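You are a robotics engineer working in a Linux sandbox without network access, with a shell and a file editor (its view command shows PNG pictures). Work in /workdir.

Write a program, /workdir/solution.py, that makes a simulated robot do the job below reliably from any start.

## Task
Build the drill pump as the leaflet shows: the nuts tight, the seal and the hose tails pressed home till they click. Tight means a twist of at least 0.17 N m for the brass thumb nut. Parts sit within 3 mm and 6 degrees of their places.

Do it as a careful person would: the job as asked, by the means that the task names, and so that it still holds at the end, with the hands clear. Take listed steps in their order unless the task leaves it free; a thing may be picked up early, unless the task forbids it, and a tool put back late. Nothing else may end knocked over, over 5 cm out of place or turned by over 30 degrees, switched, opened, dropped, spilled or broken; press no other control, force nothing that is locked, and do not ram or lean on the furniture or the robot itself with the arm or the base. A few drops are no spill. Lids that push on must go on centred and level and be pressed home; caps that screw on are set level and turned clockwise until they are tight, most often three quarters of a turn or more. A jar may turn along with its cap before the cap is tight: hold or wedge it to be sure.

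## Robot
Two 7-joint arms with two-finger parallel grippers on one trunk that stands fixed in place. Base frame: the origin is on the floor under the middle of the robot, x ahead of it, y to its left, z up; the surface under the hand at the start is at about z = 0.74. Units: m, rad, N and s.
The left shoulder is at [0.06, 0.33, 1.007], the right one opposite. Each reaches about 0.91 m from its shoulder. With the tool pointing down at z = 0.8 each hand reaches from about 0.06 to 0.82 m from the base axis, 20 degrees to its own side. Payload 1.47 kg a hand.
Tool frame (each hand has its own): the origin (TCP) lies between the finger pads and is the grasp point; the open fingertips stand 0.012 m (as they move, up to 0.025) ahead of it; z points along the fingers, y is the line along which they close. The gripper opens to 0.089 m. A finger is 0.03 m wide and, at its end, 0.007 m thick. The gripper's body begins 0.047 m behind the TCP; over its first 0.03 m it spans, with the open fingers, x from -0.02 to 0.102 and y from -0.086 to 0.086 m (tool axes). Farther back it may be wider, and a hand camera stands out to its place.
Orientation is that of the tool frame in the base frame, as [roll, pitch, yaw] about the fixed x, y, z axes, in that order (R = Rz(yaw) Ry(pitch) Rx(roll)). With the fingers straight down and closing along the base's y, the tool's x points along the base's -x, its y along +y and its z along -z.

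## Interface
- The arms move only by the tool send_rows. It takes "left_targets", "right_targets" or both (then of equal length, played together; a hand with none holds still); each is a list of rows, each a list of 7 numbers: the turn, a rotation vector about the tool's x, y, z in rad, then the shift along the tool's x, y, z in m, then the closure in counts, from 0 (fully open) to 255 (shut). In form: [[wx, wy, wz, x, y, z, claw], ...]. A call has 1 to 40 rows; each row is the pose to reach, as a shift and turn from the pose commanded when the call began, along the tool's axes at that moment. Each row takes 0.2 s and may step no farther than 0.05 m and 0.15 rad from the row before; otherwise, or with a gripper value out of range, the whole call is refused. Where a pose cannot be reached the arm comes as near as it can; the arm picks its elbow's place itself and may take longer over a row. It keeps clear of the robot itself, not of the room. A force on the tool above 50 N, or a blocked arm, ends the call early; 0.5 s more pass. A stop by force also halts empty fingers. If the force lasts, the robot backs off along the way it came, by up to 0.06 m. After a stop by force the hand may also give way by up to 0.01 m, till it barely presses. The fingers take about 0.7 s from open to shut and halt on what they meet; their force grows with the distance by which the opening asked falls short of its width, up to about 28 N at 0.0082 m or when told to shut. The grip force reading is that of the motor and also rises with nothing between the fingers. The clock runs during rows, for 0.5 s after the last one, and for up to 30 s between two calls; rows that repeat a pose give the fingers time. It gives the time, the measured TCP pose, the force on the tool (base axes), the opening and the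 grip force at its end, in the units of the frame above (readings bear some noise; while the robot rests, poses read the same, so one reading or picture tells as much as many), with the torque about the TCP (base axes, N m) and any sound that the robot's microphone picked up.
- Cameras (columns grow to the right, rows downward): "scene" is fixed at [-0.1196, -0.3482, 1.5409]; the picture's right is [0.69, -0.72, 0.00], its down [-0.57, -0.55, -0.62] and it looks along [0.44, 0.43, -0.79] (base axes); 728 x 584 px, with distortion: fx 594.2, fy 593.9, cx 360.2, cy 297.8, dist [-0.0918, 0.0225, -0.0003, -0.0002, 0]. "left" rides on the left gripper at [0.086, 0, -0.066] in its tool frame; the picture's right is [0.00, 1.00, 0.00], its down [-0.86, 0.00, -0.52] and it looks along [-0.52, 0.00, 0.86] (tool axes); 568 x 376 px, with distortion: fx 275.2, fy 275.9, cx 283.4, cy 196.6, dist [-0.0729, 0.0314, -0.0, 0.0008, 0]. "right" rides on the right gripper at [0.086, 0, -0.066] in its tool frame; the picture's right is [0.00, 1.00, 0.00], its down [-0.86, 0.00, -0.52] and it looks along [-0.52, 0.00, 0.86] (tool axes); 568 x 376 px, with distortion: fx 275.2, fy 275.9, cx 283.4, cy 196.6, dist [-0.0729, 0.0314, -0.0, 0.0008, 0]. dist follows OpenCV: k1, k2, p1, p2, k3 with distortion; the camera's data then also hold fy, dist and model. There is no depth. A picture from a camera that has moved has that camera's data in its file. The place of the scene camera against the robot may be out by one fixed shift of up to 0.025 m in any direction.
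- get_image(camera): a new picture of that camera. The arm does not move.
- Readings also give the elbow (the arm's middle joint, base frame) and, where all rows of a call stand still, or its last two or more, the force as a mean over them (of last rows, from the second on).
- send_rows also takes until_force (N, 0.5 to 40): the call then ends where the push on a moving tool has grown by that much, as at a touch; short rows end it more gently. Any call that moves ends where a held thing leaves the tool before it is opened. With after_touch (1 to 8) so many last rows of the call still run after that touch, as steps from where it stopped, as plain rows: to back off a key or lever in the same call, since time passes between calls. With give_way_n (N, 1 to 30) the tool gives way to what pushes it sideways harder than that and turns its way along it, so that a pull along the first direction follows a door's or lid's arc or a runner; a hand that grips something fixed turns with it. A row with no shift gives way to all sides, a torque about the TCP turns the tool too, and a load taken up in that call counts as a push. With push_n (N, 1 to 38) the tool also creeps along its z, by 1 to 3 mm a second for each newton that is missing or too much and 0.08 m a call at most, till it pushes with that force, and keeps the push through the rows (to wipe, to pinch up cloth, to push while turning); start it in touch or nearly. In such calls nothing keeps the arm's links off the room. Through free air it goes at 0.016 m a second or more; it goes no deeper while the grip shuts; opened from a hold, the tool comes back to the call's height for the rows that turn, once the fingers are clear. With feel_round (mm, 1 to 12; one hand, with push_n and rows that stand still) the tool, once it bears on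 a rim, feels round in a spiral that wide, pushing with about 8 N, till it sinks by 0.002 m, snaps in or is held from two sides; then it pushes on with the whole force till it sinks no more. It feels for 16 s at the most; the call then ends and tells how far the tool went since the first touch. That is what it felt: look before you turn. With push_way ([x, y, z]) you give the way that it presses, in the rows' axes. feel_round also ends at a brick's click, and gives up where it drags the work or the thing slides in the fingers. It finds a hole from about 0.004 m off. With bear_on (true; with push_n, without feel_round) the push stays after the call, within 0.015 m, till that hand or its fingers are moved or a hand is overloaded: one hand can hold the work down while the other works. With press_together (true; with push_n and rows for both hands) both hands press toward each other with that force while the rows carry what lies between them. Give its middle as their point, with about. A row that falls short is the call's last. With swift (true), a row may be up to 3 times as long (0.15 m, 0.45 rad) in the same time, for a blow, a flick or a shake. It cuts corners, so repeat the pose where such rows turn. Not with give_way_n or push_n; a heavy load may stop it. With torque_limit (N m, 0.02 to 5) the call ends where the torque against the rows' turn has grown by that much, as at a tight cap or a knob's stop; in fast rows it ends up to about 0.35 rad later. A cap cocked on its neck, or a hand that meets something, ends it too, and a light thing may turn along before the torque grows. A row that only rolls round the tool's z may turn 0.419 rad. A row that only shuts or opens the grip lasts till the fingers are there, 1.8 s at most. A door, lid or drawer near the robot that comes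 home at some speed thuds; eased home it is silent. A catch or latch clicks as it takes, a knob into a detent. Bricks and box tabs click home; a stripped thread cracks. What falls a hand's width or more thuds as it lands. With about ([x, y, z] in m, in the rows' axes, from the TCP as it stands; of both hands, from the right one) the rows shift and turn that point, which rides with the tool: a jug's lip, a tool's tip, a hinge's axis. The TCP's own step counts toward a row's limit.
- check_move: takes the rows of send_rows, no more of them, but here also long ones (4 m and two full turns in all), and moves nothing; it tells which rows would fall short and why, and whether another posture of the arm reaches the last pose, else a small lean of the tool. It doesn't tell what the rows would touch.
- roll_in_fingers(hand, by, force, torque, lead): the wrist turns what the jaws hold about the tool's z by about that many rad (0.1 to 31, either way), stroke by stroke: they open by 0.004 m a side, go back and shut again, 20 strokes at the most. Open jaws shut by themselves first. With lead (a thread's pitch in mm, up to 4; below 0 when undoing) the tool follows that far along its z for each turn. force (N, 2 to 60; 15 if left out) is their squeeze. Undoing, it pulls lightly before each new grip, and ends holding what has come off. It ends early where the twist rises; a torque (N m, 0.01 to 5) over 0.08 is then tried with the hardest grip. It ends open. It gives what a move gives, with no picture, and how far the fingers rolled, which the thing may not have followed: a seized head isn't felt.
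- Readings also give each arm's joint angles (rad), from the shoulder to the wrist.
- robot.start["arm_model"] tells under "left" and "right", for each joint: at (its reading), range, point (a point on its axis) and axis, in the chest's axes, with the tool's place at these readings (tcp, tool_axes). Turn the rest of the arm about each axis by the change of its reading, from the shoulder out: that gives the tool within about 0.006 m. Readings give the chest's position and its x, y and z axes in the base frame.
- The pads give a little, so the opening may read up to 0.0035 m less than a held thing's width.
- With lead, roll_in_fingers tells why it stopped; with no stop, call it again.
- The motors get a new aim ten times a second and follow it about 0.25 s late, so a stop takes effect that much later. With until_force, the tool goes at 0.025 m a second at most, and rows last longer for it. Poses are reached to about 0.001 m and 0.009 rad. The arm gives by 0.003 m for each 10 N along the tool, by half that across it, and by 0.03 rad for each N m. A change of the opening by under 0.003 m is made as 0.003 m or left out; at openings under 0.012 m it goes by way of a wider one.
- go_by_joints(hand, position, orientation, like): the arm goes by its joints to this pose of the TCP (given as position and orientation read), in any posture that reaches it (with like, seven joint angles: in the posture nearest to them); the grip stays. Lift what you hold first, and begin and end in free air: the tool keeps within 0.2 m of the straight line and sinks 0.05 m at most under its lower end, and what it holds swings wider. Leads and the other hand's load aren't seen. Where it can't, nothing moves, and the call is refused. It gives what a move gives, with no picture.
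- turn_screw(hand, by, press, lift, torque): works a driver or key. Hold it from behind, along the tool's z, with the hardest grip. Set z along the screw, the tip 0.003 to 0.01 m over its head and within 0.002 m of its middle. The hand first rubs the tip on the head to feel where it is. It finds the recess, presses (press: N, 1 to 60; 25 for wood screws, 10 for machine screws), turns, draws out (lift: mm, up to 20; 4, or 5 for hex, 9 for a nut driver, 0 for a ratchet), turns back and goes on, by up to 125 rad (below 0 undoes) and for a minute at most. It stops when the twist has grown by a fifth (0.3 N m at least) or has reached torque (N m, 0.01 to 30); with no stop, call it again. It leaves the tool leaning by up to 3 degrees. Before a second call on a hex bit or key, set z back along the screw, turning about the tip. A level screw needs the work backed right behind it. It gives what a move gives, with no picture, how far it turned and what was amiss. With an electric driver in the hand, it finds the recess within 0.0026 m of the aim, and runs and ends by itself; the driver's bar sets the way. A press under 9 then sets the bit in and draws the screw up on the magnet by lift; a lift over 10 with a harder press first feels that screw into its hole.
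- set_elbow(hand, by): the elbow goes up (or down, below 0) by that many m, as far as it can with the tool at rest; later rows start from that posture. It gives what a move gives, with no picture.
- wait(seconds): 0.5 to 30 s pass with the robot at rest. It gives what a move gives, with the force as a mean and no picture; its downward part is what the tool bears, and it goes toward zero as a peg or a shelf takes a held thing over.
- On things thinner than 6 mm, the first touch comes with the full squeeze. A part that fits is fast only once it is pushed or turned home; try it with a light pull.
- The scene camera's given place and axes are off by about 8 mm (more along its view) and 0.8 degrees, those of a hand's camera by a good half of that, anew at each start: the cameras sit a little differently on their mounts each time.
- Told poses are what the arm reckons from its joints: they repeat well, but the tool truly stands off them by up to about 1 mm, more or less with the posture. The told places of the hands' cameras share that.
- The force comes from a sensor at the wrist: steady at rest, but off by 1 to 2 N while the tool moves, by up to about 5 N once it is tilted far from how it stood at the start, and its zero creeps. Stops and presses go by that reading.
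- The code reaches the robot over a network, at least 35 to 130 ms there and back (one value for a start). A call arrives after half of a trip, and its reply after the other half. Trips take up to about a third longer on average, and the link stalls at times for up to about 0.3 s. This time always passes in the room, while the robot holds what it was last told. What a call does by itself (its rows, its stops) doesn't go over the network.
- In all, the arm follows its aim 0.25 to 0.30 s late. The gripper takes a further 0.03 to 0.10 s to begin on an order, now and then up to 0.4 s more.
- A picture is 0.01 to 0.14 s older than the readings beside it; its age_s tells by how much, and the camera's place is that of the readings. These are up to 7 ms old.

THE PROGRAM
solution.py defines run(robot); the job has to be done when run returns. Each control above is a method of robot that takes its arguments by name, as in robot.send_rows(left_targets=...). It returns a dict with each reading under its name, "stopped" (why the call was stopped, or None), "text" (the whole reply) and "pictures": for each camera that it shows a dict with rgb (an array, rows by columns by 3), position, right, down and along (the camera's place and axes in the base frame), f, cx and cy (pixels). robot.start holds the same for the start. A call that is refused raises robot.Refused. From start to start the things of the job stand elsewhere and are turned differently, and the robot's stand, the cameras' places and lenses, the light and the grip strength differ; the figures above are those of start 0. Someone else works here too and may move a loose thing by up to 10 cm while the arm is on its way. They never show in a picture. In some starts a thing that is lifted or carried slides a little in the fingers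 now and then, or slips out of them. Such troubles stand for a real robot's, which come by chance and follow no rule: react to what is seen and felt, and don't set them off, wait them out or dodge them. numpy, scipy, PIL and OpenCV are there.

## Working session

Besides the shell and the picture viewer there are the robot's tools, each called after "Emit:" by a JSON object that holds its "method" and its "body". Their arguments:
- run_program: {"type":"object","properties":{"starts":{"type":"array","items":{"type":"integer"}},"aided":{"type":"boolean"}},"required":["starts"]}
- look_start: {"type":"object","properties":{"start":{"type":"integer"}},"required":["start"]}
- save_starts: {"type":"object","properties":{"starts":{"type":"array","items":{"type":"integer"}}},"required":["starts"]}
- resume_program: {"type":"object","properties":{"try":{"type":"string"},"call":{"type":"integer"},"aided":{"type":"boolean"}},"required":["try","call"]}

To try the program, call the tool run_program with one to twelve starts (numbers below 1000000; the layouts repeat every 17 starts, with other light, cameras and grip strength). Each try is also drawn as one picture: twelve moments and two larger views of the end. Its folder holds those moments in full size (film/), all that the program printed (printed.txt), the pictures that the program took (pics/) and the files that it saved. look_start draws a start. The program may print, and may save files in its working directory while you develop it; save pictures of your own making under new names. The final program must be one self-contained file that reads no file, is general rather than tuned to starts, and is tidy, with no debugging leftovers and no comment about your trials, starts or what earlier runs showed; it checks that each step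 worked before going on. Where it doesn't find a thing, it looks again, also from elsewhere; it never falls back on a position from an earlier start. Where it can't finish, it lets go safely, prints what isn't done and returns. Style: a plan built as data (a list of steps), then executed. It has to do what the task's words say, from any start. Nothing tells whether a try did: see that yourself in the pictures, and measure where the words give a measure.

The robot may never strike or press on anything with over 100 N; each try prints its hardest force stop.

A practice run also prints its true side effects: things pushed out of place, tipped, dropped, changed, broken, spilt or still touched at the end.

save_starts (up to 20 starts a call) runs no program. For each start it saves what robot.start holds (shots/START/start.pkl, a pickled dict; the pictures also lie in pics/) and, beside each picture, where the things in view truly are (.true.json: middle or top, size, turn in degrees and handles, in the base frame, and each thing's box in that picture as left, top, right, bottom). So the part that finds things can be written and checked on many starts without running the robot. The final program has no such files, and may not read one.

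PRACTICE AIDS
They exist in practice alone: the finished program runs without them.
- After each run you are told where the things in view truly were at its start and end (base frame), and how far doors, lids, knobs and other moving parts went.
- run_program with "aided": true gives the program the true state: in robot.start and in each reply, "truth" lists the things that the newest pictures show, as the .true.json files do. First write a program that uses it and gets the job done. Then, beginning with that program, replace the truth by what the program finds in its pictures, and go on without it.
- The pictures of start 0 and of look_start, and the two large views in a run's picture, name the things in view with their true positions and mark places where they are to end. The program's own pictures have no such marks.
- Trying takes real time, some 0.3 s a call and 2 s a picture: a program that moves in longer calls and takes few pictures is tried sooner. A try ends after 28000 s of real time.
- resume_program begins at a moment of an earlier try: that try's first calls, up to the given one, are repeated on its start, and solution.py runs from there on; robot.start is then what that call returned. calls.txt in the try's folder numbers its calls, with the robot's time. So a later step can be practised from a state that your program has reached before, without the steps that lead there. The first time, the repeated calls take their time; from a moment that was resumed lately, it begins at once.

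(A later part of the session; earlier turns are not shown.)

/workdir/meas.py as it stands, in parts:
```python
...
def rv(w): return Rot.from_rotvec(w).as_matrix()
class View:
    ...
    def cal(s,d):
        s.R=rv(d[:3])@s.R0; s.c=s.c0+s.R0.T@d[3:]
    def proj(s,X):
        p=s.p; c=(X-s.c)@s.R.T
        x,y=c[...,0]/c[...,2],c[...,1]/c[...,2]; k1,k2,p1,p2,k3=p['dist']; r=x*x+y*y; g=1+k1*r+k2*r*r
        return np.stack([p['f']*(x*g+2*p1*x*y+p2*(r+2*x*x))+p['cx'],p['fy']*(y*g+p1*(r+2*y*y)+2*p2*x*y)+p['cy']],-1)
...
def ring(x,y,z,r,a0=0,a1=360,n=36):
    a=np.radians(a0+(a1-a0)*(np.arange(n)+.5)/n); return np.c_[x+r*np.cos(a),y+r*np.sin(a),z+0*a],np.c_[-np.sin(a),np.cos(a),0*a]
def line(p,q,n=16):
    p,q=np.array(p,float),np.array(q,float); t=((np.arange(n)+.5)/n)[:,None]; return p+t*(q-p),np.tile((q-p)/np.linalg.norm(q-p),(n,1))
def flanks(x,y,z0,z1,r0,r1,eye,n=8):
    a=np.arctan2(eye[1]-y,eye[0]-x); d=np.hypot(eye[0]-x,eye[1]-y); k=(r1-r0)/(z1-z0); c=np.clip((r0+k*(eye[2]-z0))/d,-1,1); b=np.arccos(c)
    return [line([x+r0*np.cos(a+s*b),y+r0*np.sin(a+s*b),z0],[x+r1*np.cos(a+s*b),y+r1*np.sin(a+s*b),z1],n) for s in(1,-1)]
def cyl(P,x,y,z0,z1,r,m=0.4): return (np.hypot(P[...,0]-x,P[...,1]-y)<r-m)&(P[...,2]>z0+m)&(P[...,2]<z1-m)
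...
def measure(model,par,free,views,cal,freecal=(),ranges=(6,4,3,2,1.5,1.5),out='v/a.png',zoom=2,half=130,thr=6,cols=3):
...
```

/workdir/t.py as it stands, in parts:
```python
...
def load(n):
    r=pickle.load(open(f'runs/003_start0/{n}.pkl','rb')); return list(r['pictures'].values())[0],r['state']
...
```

View /workdir/v/a.png

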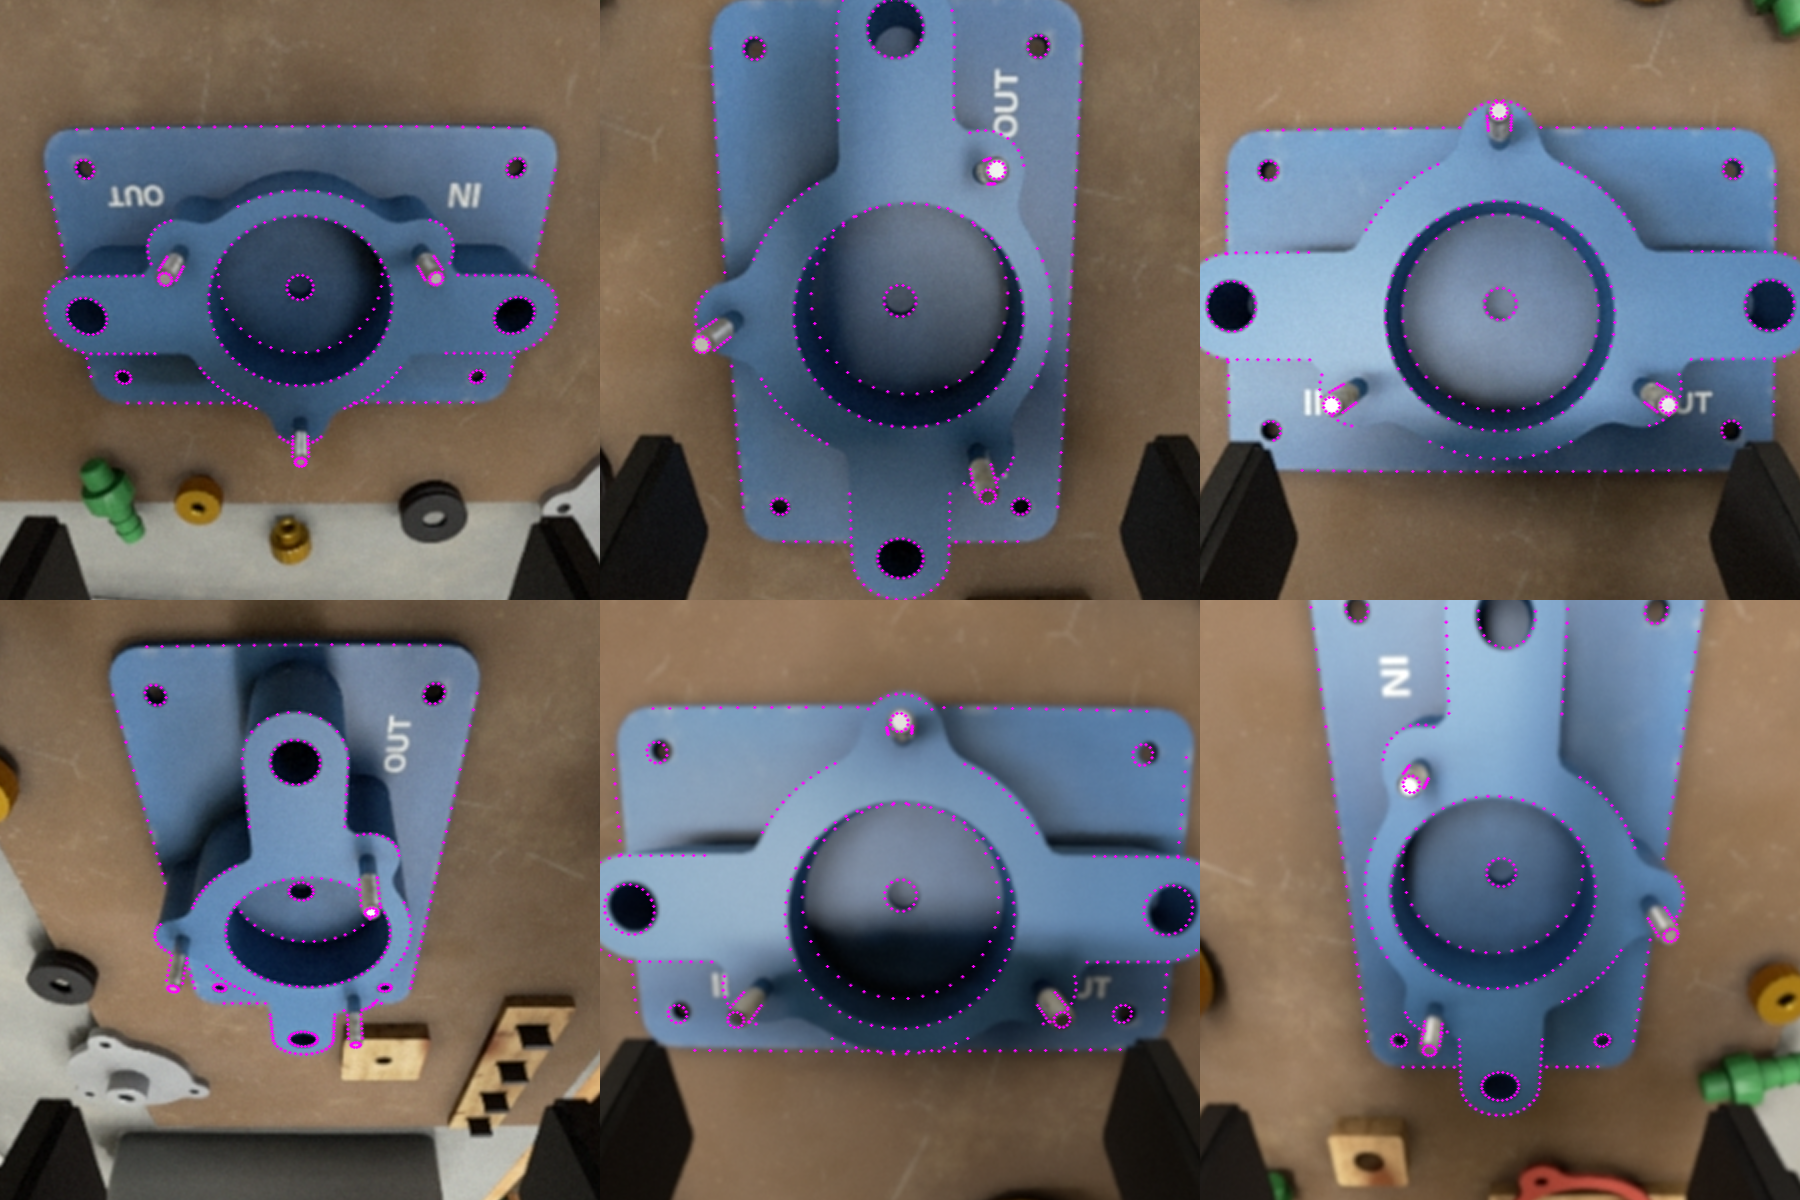

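```bash
cd /workdir; cat > m_parts.py <<'E'
from meas import *
import sys
exec(open('m_body.py').read().split('V=[')[0])
L=lambda *n:[View(f'runs/003_start0/{x}.pkl') for x in n]
c=pickle.load(open('cal0.pkl','rb'))
bp=dict(X=425,Y=20,Z=752,yaw=0,x0=-58,x1=60,w=95,t=5.5,hx0=-44,hx1=46,hy=80,hr=3.4,px=0,py=76,pr=7.15,ar=15,h=40,ox=0,R=43,cx=-3,cr=32,f=14,bx=0,br=5.2,s0=46,s1x=-23,s1y=39.84,sz=64,tr=2,sr=3,er=11)
if 'r' in sys.argv:
    p,c=measure(body,bp,['X','Y','Z','yaw'],L('rbody0','rbody1','rbody2'),c,['right'],ranges=(5,4,3,2,1.5,1.5))
    p,c=measure(body,bp,['X','Y','Z','yaw','t','f','sz','tr','pr'],L(*[f'body{i}' for i in range(10)]),c,['left'],ranges=(3,2,1.5,1.5))
    pickle.dump(c,open('cal0.pkl','wb'))
def cover(p,eye):
    H=[(p.s*np.cos(a),p.s*np.sin(a),np.degrees(a)) for a in np.radians([0,120,240])]
    E=[ring(p.bx,p.by,p.H,p.br,n=30),ring(p.bx,p.by,p.H,p.hr,n=20),ring(p.bx,p.by,p.t,p.br,n=30)]+flanks(p.bx,p.by,p.t,p.H,p.br,p.br,eye)
    for x,y,a in H: E+=[ring(x,y,p.t,p.r,n=14),ring(x,y,p.t,p.er,a-65,a+65,12),ring(p.ox,p.oy,p.t,p.R,a+22,a+98,20)]
    return E,lambda P:cyl(P,p.bx,p.by,0,p.H,p.br)
def gasket(p,eye):
    H=[(p.s*np.cos(a),p.s*np.sin(a),np.degrees(a)) for a in np.radians([0,120,240])]
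    E=[ring(p.bx,p.by,p.t,p.ri,n=60)]
    for x,y,a in H: E+=[ring(x,y,p.t,p.r,n=14),ring(x,y,p.t,p.er,a-65,a+65,12),ring(p.ox,p.oy,p.t,p.R,a+22,a+98,20)]
    return E,lambda P:cyl(P,0,0,0,-1,1)
def rotor(p,eye):
    E=[ring(0,0,p.H,p.tr,n=16)]+flanks(0,0,p.z1+5,p.H-2,p.sr,p.sr,eye,12)+flanks(0,0,p.z0,p.z1,p.R,p.R,eye)
    for a in (0,90,180,270):
        M=rv(np.radians([0,0,a])); E+=[ring(0,0,p.z1,p.R,a+10,a+80,14),ring(0,0,p.z0,p.R,a+10,a+80,10)]
        E+=[line(M@[p.r0+1,s*p.w,p.z1],M@[p.R-2,s*p.w,p.z1],10) for s in(1,-1)]+[line(M@[p.r0,-1.5,p.z1],M@[p.r0,1.5,p.z1],3)]
    return E,lambda P:cyl(P,0,0,p.z0,p.z1,p.R)|cyl(P,0,0,0,p.H,p.sr)
if 'c' in sys.argv:
    par=dict(X=541,Y=209,Z=752,yaw=-5.5,s=46,bx=0,by=0,H=22,br=12,hr=5.5,t=6,r=3.5,er=10,R=43,ox=0,oy=0)
    V=L('cover0','cover1','cover2','seal0')
    p,_=measure(cover,par,['X','Y','yaw'],V,c,ranges=(20,14,10,6),half=150,cols=2)
    p,_=measure(cover,p,[k for k in par if k!='Z'],V,c,ranges=(6,4,3,2,1.5),half=150,out='v/a.png',cols=4,zoom=1.6)
    par=dict(X=475,Y=-185,Z=762,yaw=0,s=46,bx=0,by=0,ri=35,t=3,r=3.5,er=10,R=43,ox=0,oy=0)
    V=L('gasket0','gasket1','rbody0','rbody1')
    p,_=measure(gasket,par,['X','Y','yaw'],V,c,ranges=(10,6))
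    p,_=measure(gasket,p,[k for k in par if k!='Z'],V,c,ranges=(6,4,3,2,1.5),half=150,out='v/b.png',cols=4,zoom=1.6)
    par=dict(X=277,Y=-25,Z=752,yaw=27,H=79,tr=4,sr=5,z0=9,z1=34,R=28,r0=9.5,w=3)
    V=L('rotor0','rotor1','rotor2','body3')
    p,_=measure(rotor,par,[k for k in par if k!='Z'],V,c,ranges=(5,4,3,2,1.5),half=75,out='v/c.png',cols=4,zoom=3.2)
    Image.fromarray(np.vstack([np.array(Image.open(f'v/{k}.png')) for k in 'abc'])).save('v/a.png')
E
time python3 m_parts.py r c
```

```text
X=425.22(0.03) Y=19.14(0.03) Z=752.06(0.19) yaw=-1.25(0.11)
{'right': [-1.04, 6.66, -18.38, 3.92, -0.51, -0.86]}
rbody0:0.26/[ 0.   -0.07] rbody1:0.19/[0.06 0.1 ] rbody2:0.21/[-0.09 -0.04] 
X=424.89(0.01) Y=20.14(0.01) Z=752.45(0.05) yaw=0.22(0.04) t=5.19(0.05) f=13.69(0.09) sz=64.27(0.06) tr=1.97(0.02) pr=7.14(0.02)
{'left': [1.78, 0.4, 2.99, -0.03, -4.42, 0.44]}
body0:0.17/[0.15 0.07] body1:0.20/[0.08 0.17] body2:0.27/[-0.25 -0.12] body3:0.20/[0.02 0.05] body4:0.19/[ 0.   -0.12] body5:0.26/[0.27 0.02] body6:0.19/[-0.08  0.  ] body7:0.19/[ 0.03 -0.08] body8:0.26/[-0.31 -0.07] body9:0.18/[0.06 0.04] 
X=548.15(0.03) Y=205.76(0.03) yaw=-9.36(0.12)
{}
cover0:1.95/[-0.08  0.19] cover1:1.84/[ 0.03 -0.02] cover2:1.73/[0.37 0.12] seal0:1.59/[ 0.25 -0.18] 
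X=547.76(0.10) Y=206.08(0.10) yaw=-9.66(0.17) s=45.97(0.13) bx=0.34(0.11) by=-0.10(0.11) H=21.45(0.11) br=13.41(0.03) hr=5.85(0.05) t=7.19(0.12) r=3.11(0.11) er=8.74(0.19) R=43.09(0.05) ox=0.28(0.12) oy=0.10(0.11)
{}
cover0:0.41/[-0.17 -0.16] cover1:0.53/[0.23 0.04] cover2:0.33/[-0.17 -0.1 ] seal0:0.69/[-0.11  0.24] 
X=469.93(0.02) Y=-185.58(0.02) yaw=-0.83(0.07)
{}
gasket0:0.45/[-0.09  0.01] gasket1:0.53/[ 0.32 -0.21] rbody0:2.77/[-0.16  0.18] rbody1:2.39/[ 0.22 -0.15] 
X=469.75(0.04) Y=-185.72(0.04) yaw=-1.22(0.05) s=45.94(0.06) bx=0.10(0.06) by=0.05(0.06) ri=35.08(0.04) t=3.15(0.09) r=3.47(0.04) er=11.03(0.06) R=42.93(0.04) ox=-0.06(0.06) oy=-0.01(0.06)
{}
gasket0:0.24/[0.08 0.17] gasket1:0.16/[ 0.16 -0.02] rbody0:0.80/[-0.07  0.08] rbody1:0.76/[ 0.25 -0.04] 
X=276.95(0.03) Y=-25.17(0.02) yaw=27.25(0.09) H=79.29(0.11) tr=3.68(0.05) sr=4.90(0.04) z0=7.11(0.13) z1=32.89(0.05) R=27.66(0.03) r0=9.14(0.07) w=3.32(0.03)
{}
rotor0:0.18/[ 0.11 -0.01] rotor1:0.23/[ 0.18 -0.03] rotor2:0.38/[0.02 0.2 ] body3:0.55/[-0.13  0.62] Traceback (most recent call last):
  File "/workdir/m_parts.py", line 39, in <module>
    Image.fromarray(np.vstack([np.array(Image.open(f'v/{k}.png')) for k in 'abc'])).save('v/a.png')
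                    ~~~~~~~~~^^^^^^^^^^^^^^^^^^^^^^^^^^^^^^^^^^^^^^^^^^^^^^^^^^^^^
    return _nx.concatenate(arrs, 0, dtype=dtype, casting=casting)
           ~~~~~~~~~~~~~~~^^^^^^^^^^^^^^^^^^^^^^^^^^^^^^^^^^^^^^^
ValueError: all the input array dimensions except for the concatenation axis must match exactly, but along dimension 1, the array at index 0 has size 1560 and the array at index 1 has size 1920

real	0m11.486s
user	0m15.457s
sys	0m0.108s
```

View /workdir/v/a.png

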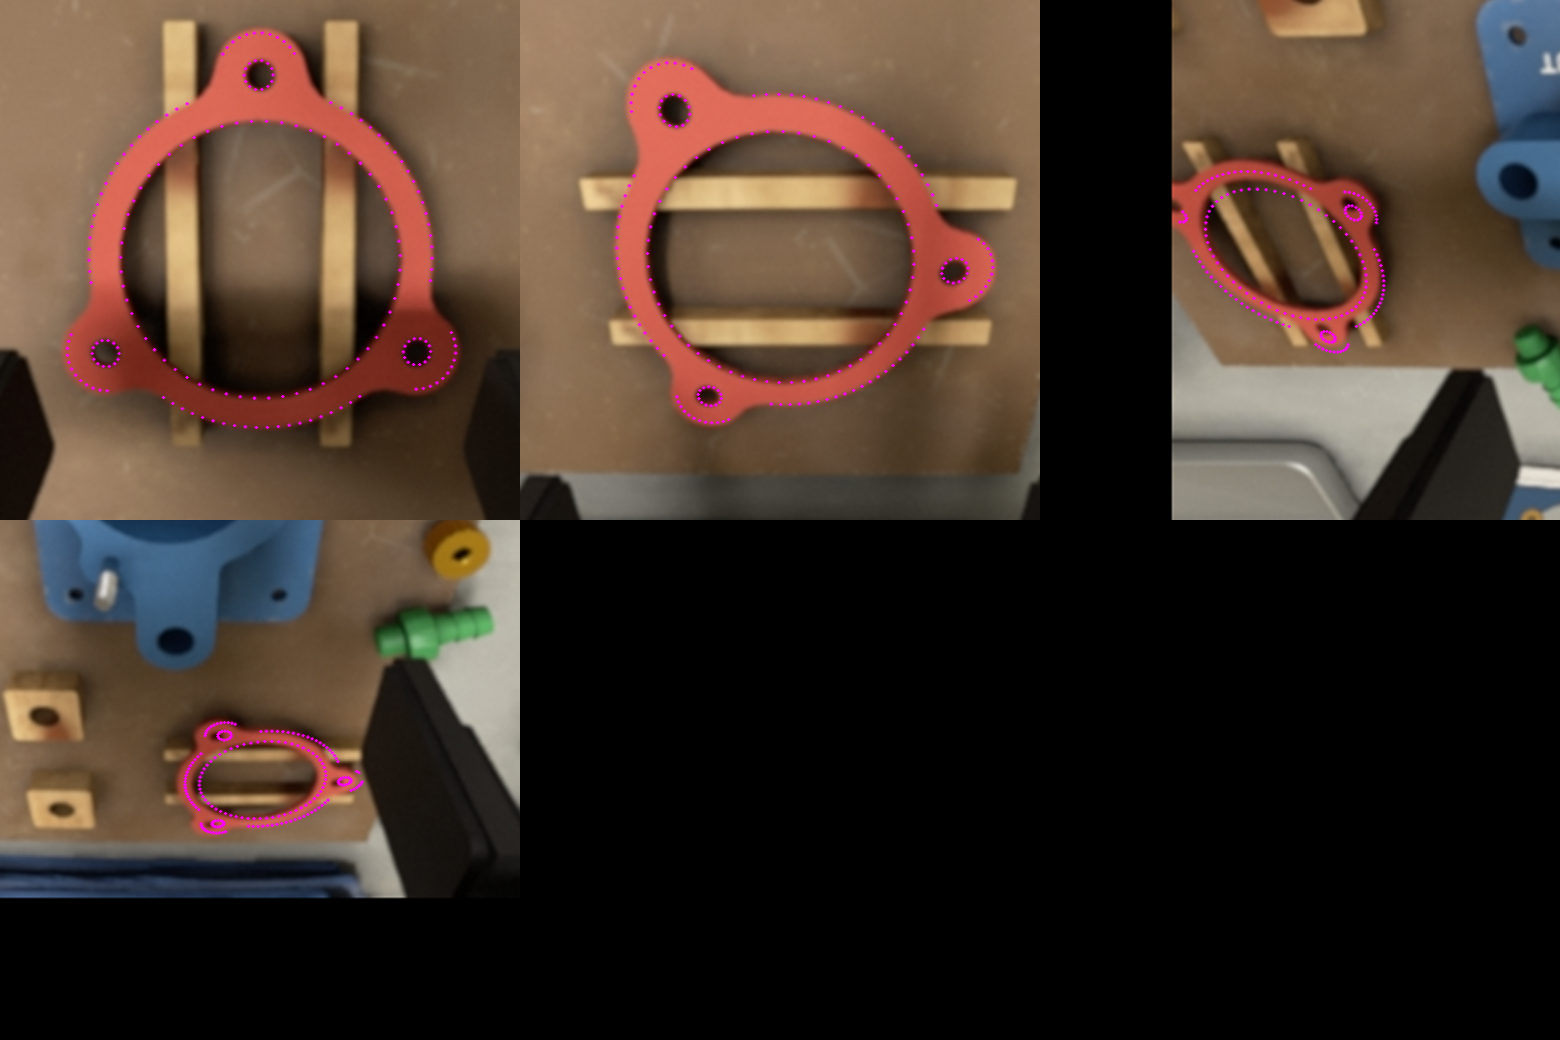

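```bash
cd /workdir; cat > m_rect.py <<'E'
from meas import *
c=pickle.load(open('cal0.pkl','rb'))
def rect(f,cen,z,h,res,ang=0,grid=5,cal=None):
    v=View(f if '/' in f else f'runs/003_start0/{f}.pkl'); v.cal((cal or c)[v.hand]); g=np.arange(-h,h,res)
    X=np.stack(np.broadcast_arrays(g[None,:],-g[:,None],0.),-1)@rv(np.radians([0,0,ang])).T+[cen[0],cen[1],z]
    uv=v.proj(X/1000).astype(np.float32); im=cv2.remap(v.p['rgb'],uv[...,0],uv[...,1],cv2.INTER_CUBIC)
    for k in np.arange(-(h//grid),h//grid+1):
        i=int(round((k*grid+h)/res))
        if 0<=i<len(g):
            a=0.6 if k==0 else 0.22
            im[i]=im[i]*(1-a)+a*255; im[:,i]=im[:,i]*(1-a)+a*255
    return im
if __name__=='__main__':
    A=[rect('tail0',(292,-170),764.5,30,.1,-110),rect('seal0',(581,14),751.5,30,.1,7),rect('seal0',(554,90),765,30,.1)]
    B=[rect('vanes0',(290,157),776,30,.1),rect('body7',(375,170),766,30,.1),rect('rotor0',(365,-135),766,30,.1)]
    Image.fromarray(np.vstack([np.hstack(A),np.hstack(B)])).save('v/a.png')
E
python3 m_rect.py
```

```text
(no output)
```

View /workdir/v/a.png

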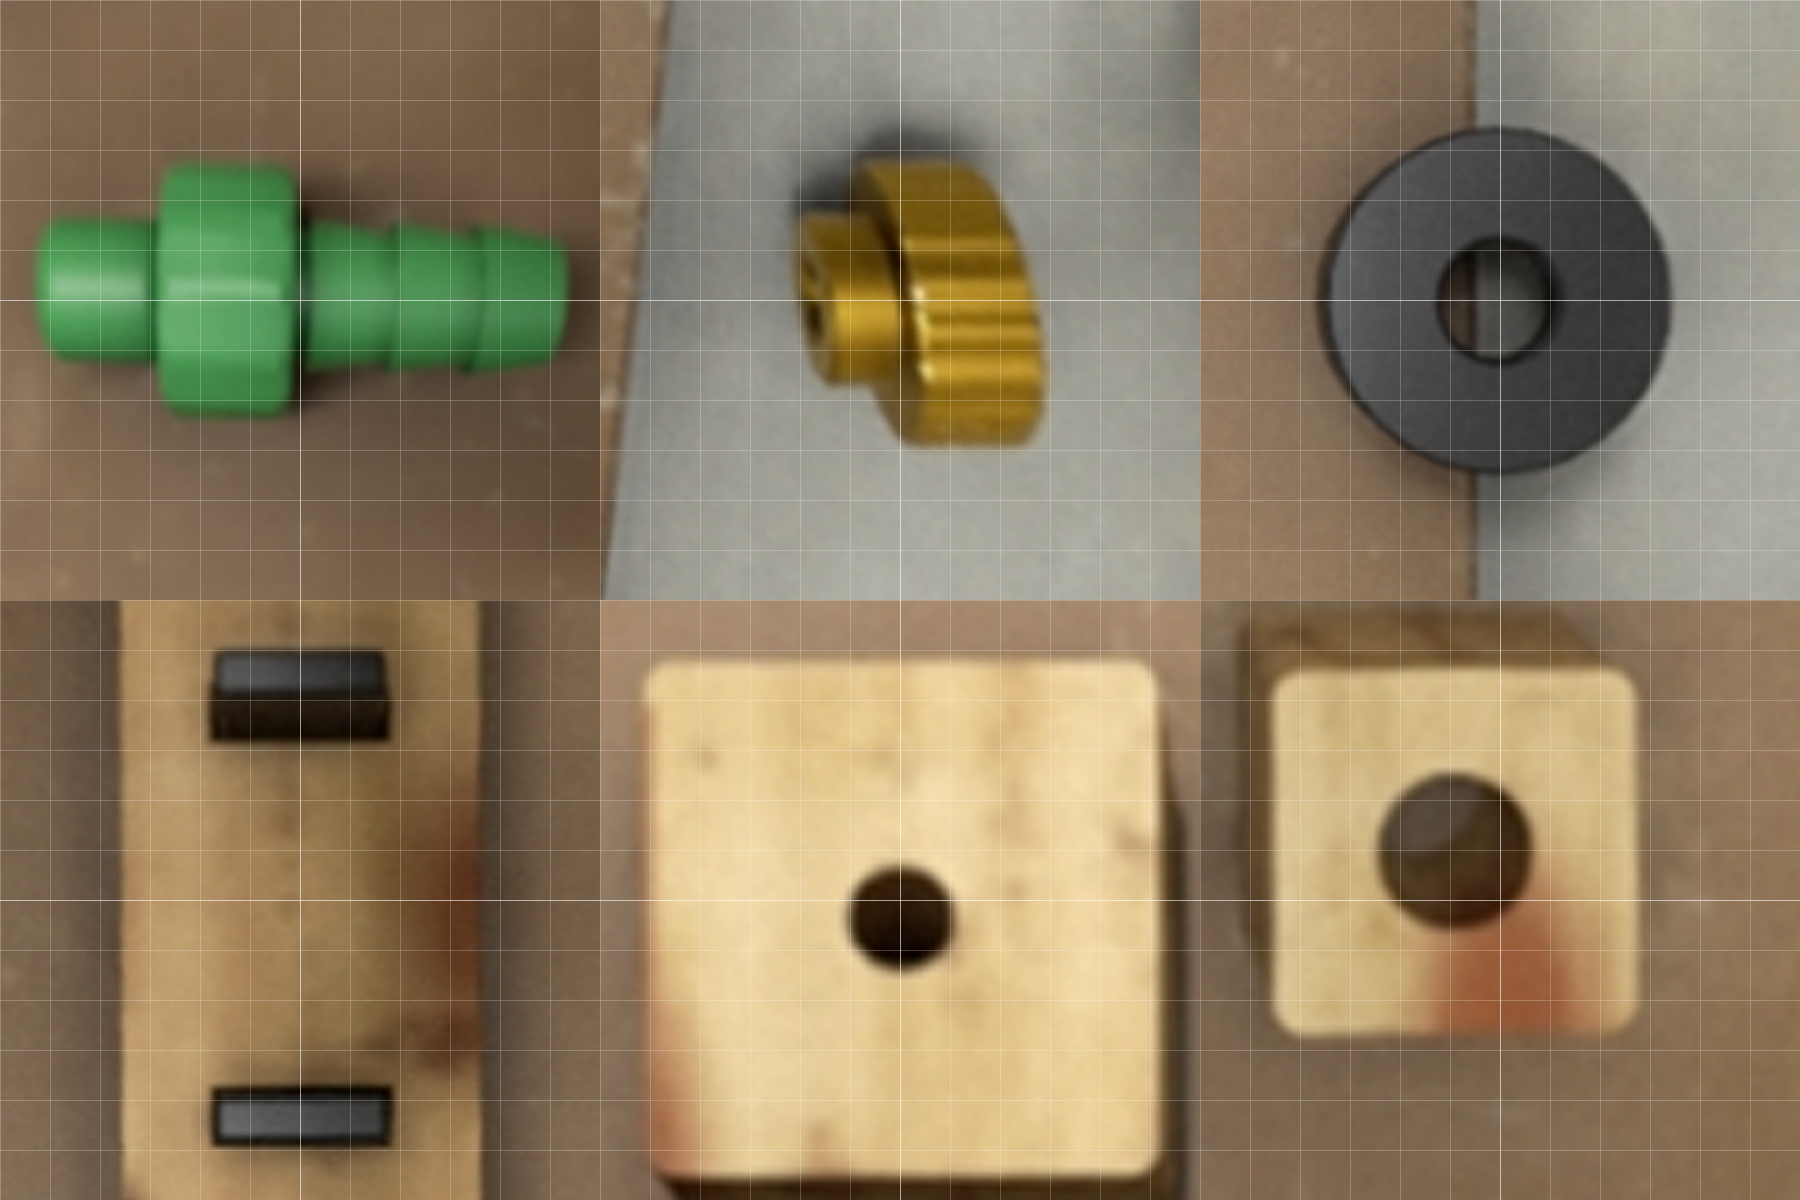

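```bash
cd /workdir; cat > m_small.py <<'E'
from meas import *
sys.argv=['x']
exec(open('m_parts.py').read())
def lathe(prof,eye,n=24):
    E=[]
    for (z0,r0),(z1,r1) in zip(prof,prof[1:]):
        if z1-z0>2: E+=flanks(0,0,z0,z1,r0,r1,eye)
    return E
def nut(p,eye):
    E=[ring(0,0,p.H,p.R-.3),ring(0,0,p.z,p.R-.3),ring(0,0,0,p.r-.3,n=20),ring(0,0,p.H,p.hr,n=12)]+flanks(0,0,p.z,p.H,p.R,p.R,eye)+flanks(0,0,0,p.z,p.r,p.r,eye)
    return E,lambda P:cyl(P,0,0,0,p.z,p.r,.1)|cyl(P,0,0,p.z,p.H,p.R,.1)
def seal(p,eye):
    E=[ring(0,0,p.H,p.R),ring(0,0,0,p.R),ring(0,0,p.H,p.hr,n=20)]+flanks(0,0,0,p.H,p.R,p.R,eye)
    return E,lambda P:cyl(P,0,0,0,p.H,p.R,.1)
def tail(p,eye):
    E=[ring(0,0,0,p.r-.7,n=20),ring(0,0,p.z0,p.R-.5),ring(0,0,p.z1,p.R-.5),ring(0,0,p.H,p.tr,n=20)]+flanks(0,0,1.5,p.z0,p.r,p.r,eye)+flanks(0,0,p.z0+1,p.z1-1,p.R,p.R,eye)+flanks(0,0,p.z1,p.H-1,p.br,p.br,eye,16)
    return E,lambda P:cyl(P,0,0,0,p.z0,p.r,.1)|cyl(P,0,0,p.z0,p.z1,p.R,.1)|cyl(P,0,0,p.z1,p.H,p.br,.1)
def rectm(x,y,z,a,b,c=3): return [line([x+s*a,y-b+c,z],[x+s*a,y+b-c,z]) for s in(1,-1)]+[line([x-a+c,y+s*b,z],[x+a-c,y+s*b,z]) for s in(1,-1)]
def fix(p,eye):
    E=rectm(p.ax,p.ay,p.az,p.aw,p.aw)+[ring(p.ax,p.ay,p.az,p.ar)]+rectm(p.bx,p.by,p.bz,p.bw,p.bw)+[ring(p.bx,p.by,p.bz,p.br)]+rectm(p.bx,p.cy,p.bz,p.bw,p.bw)+[ring(p.bx,p.cy,p.bz,p.br)]+rectm(p.rx,p.ry,p.rz,p.rw,p.rl)
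    E+=[line([p.gx-p.gl,p.gy+s*p.gs+k*p.gw,p.gz],[p.gx+p.gl,p.gy+s*p.gs+k*p.gw,p.gz]) for s in(1,-1) for k in(1,-1)]
    E+=[line([p.gx+k*p.gl,p.gy+s*p.gs-3,p.gz],[p.gx+k*p.gl,p.gy+s*p.gs+3,p.gz],4) for s in(1,-1) for k in(1,-1)]
    E+=rectm(0,0,0,165,290)
    return E,lambda P:cyl(P,0,0,0,-1,1)
k=lambda par,*no:[a for a in par if a not in no]
par=dict(X=540,Y=-31,Z=752,yaw=0,H=18,R=12,z=7,r=7,hr=3.5)
measure(nut,par,k(par,'Z','yaw'),L('body3','body7','body0','body9'),c,ranges=(3,2,1.5),half=30,zoom=8,cols=4,out='v/a.png')
par=dict(X=572,Y=13,Z=751.5,yaw=7,tilt=90,H=18,R=12,z=7,r=7,hr=3.5)
measure(nut,par,k(par,'hr','H'),L('seal0','body3','body0','body9'),c,ranges=(4,3,2,1.5),half=30,zoom=8,cols=4,out='v/b.png')
par=dict(X=554,Y=90,Z=752,yaw=0,H=13,R=17,hr=6)
measure(seal,par,k(par,'Z','yaw'),L('seal0','cover0','body0','body9'),c,ranges=(4,3,2,1.5),half=60,zoom=4,cols=4,out='v/c.png')
par=dict(X=306.5,Y=-148.5,Z=764.5,yaw=-110,tilt=90,H=50,R=12.5,z0=12,z1=25,r=7,br=7,tr=5.5)
measure(tail,par,k(par),L('rotor0','rotor2','body4'),c,ranges=(4,3,2,1.5),half=40,zoom=8,cols=3,out='v/d.png')
par=dict(X=390,Y=20,Z=752,yaw=0,ax=-15,ay=150,az=12,aw=25,ar=5.3,bx=-30,by=-150,bz=14,bw=18,br=7.7,cy=-210,rx=-100,ry=182.5,rz=10,rw=17,rl=87,gx=80,gy=-205,gl=60,gs=20,gw=4,gz=10)
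p,_=measure(fix,par,k(par,'X','Y','Z','yaw'),L(*[f'body{i}' for i in range(10)],'rotor0','rotor1','vanes0'),c,ranges=(6,4,3,2,1.5),half=280,zoom=1,cols=3,out='v/e.png')
par=dict(X=547.7,Y=206,Z=752,yaw=-9.6,s=46,bx=0,by=0,H=22,br=13.4,hr=5.8,t=7,r=3.5,er=11,R=43,ox=0,oy=0)
p,_=measure(cover,par,k(par,'ox','oy','bx','by','H'),L('cover0','cover1','cover2','seal0'),c,ranges=(4,3,2,1.5),half=120,out='v/f.png',cols=4,zoom=2)
Image.fromarray(np.vstack([np.array(Image.open(f'v/{k}.png')) for k in 'abcf'])).save('v/a.png')
E
time python3 m_small.py
```

```text
X=540.28(0.13) Y=-30.51(0.06) H=17.30(0.17) R=11.73(0.03) z=6.80(0.26) r=7.88(0.21) hr=3.34(0.09)
{}
body3:0.18/[-0.11 -0.1 ] body7:0.31/[0.05 0.13] body0:0.16/[0.02 0.04] body9:0.17/[0.03 0.06] 
X=571.97(0.09) Y=13.47(0.07) Z=751.27(0.13) yaw=8.00(0.36) tilt=90.69(0.50) R=11.52(0.05) z=6.75(0.09) r=7.06(0.07)
{}
seal0:0.41/[ 0.41 -0.35] body3:0.29/[-0.19 -0.14] body0:0.23/[ 0.07 -0.01] body9:0.43/[-0.08  0.31] 
X=554.18(0.05) Y=90.52(0.03) H=11.61(0.12) R=17.28(0.03) hr=6.11(0.06)
{}
seal0:0.25/[ 0.1  -0.02] cover0:0.67/[-0.21  0.09] body0:0.19/[-0.21  0.01] body9:0.27/[0.11 0.23] 
X=306.53(0.09) Y=-149.14(0.12) Z=764.32(0.15) yaw=-110.90(0.37) tilt=88.13(0.46) H=-49.66(85.78) R=12.17(0.07) z0=11.76(0.12) z1=23.35(0.27) r=6.90(0.08) br=6.43(0.18) tr=5.50(20.00)
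{}
rotor0:0.18/[0.08 0.07] rotor2:0.29/[0.1  0.03] body4:nan/[0. 0.] 
ax=-15.53(0.03) ay=149.93(0.05) az=12.16(0.06) aw=26.05(0.03) ar=5.18(0.03) bx=-29.56(0.02) by=-150.26(0.04) bz=13.86(0.05) bw=18.15(0.02) br=7.76(0.03) cy=-208.67(0.16) rx=-100.41(0.07) ry=182.25(0.11) rz=9.14(0.11) rw=19.93(0.06) rl=87.70(0.06) gx=80.24(0.25) gy=-205.28(0.24) gl=60.54(0.22) gs=19.92(0.05) gw=4.09(0.05) gz=9.03(0.23)
{}
body0:0.14/[-0.02  0.15] body1:0.27/[-0.    0.25] body2:0.31/[-0.3   0.08] body3:0.13/[-0.27  0.01] body4:0.32/[0.08 0.2 ] body5:0.19/[0.16 0.14] body6:0.24/[-0.01 -0.03] body7:0.35/[-0.35 -0.14] body8:0.24/[-0.19  0.08] body9:0.33/[0.07 0.11] rotor0:0.23/[0.07 0.03] rotor1:0.23/[ 0.12 -0.24] vanes0:0.78/[ 0.43 -0.24] 
X=548.03(0.03) Y=205.97(0.04) Z=751.42(0.11) yaw=-9.03(0.17) s=45.79(0.12) br=13.44(0.04) hr=5.89(0.05) t=7.95(0.15) r=2.95(0.10) er=10.24(0.21) R=43.01(0.06)
{}
cover0:0.36/[-0.16 -0.16] cover1:0.55/[ 0.24 -0.03] cover2:0.42/[-0.19 -0.06] seal0:0.80/[0.09 0.34] 
numpy/_core/fromnumeric.py:3860: RuntimeWarning: Mean of empty slice.
  return _methods._mean(a, axis=axis, dtype=dtype,
numpy/_core/_methods.py:144: RuntimeWarning: invalid value encountered in scalar divide
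  ret = ret.dtype.type(ret / rcount)
/workdir/meas.py:69: RuntimeWarning: Mean of empty slice.
  m=uv[ok].mean(0); M=np.array([[zoom,0,zoom*(half-m[0])],[0,zoom,zoom*(half-m[1])]]); im=cv2.warpAffine(v.p['rgb'],M,(int(2*half*zoom),)*2,flags=cv2.INTER_CUBIC)
numpy/_core/_methods.py:136: RuntimeWarning: invalid value encountered in divide
  ret = um.true_divide(

real	0m11.447s
user	0m14.714s
sys	0m0.156s
```

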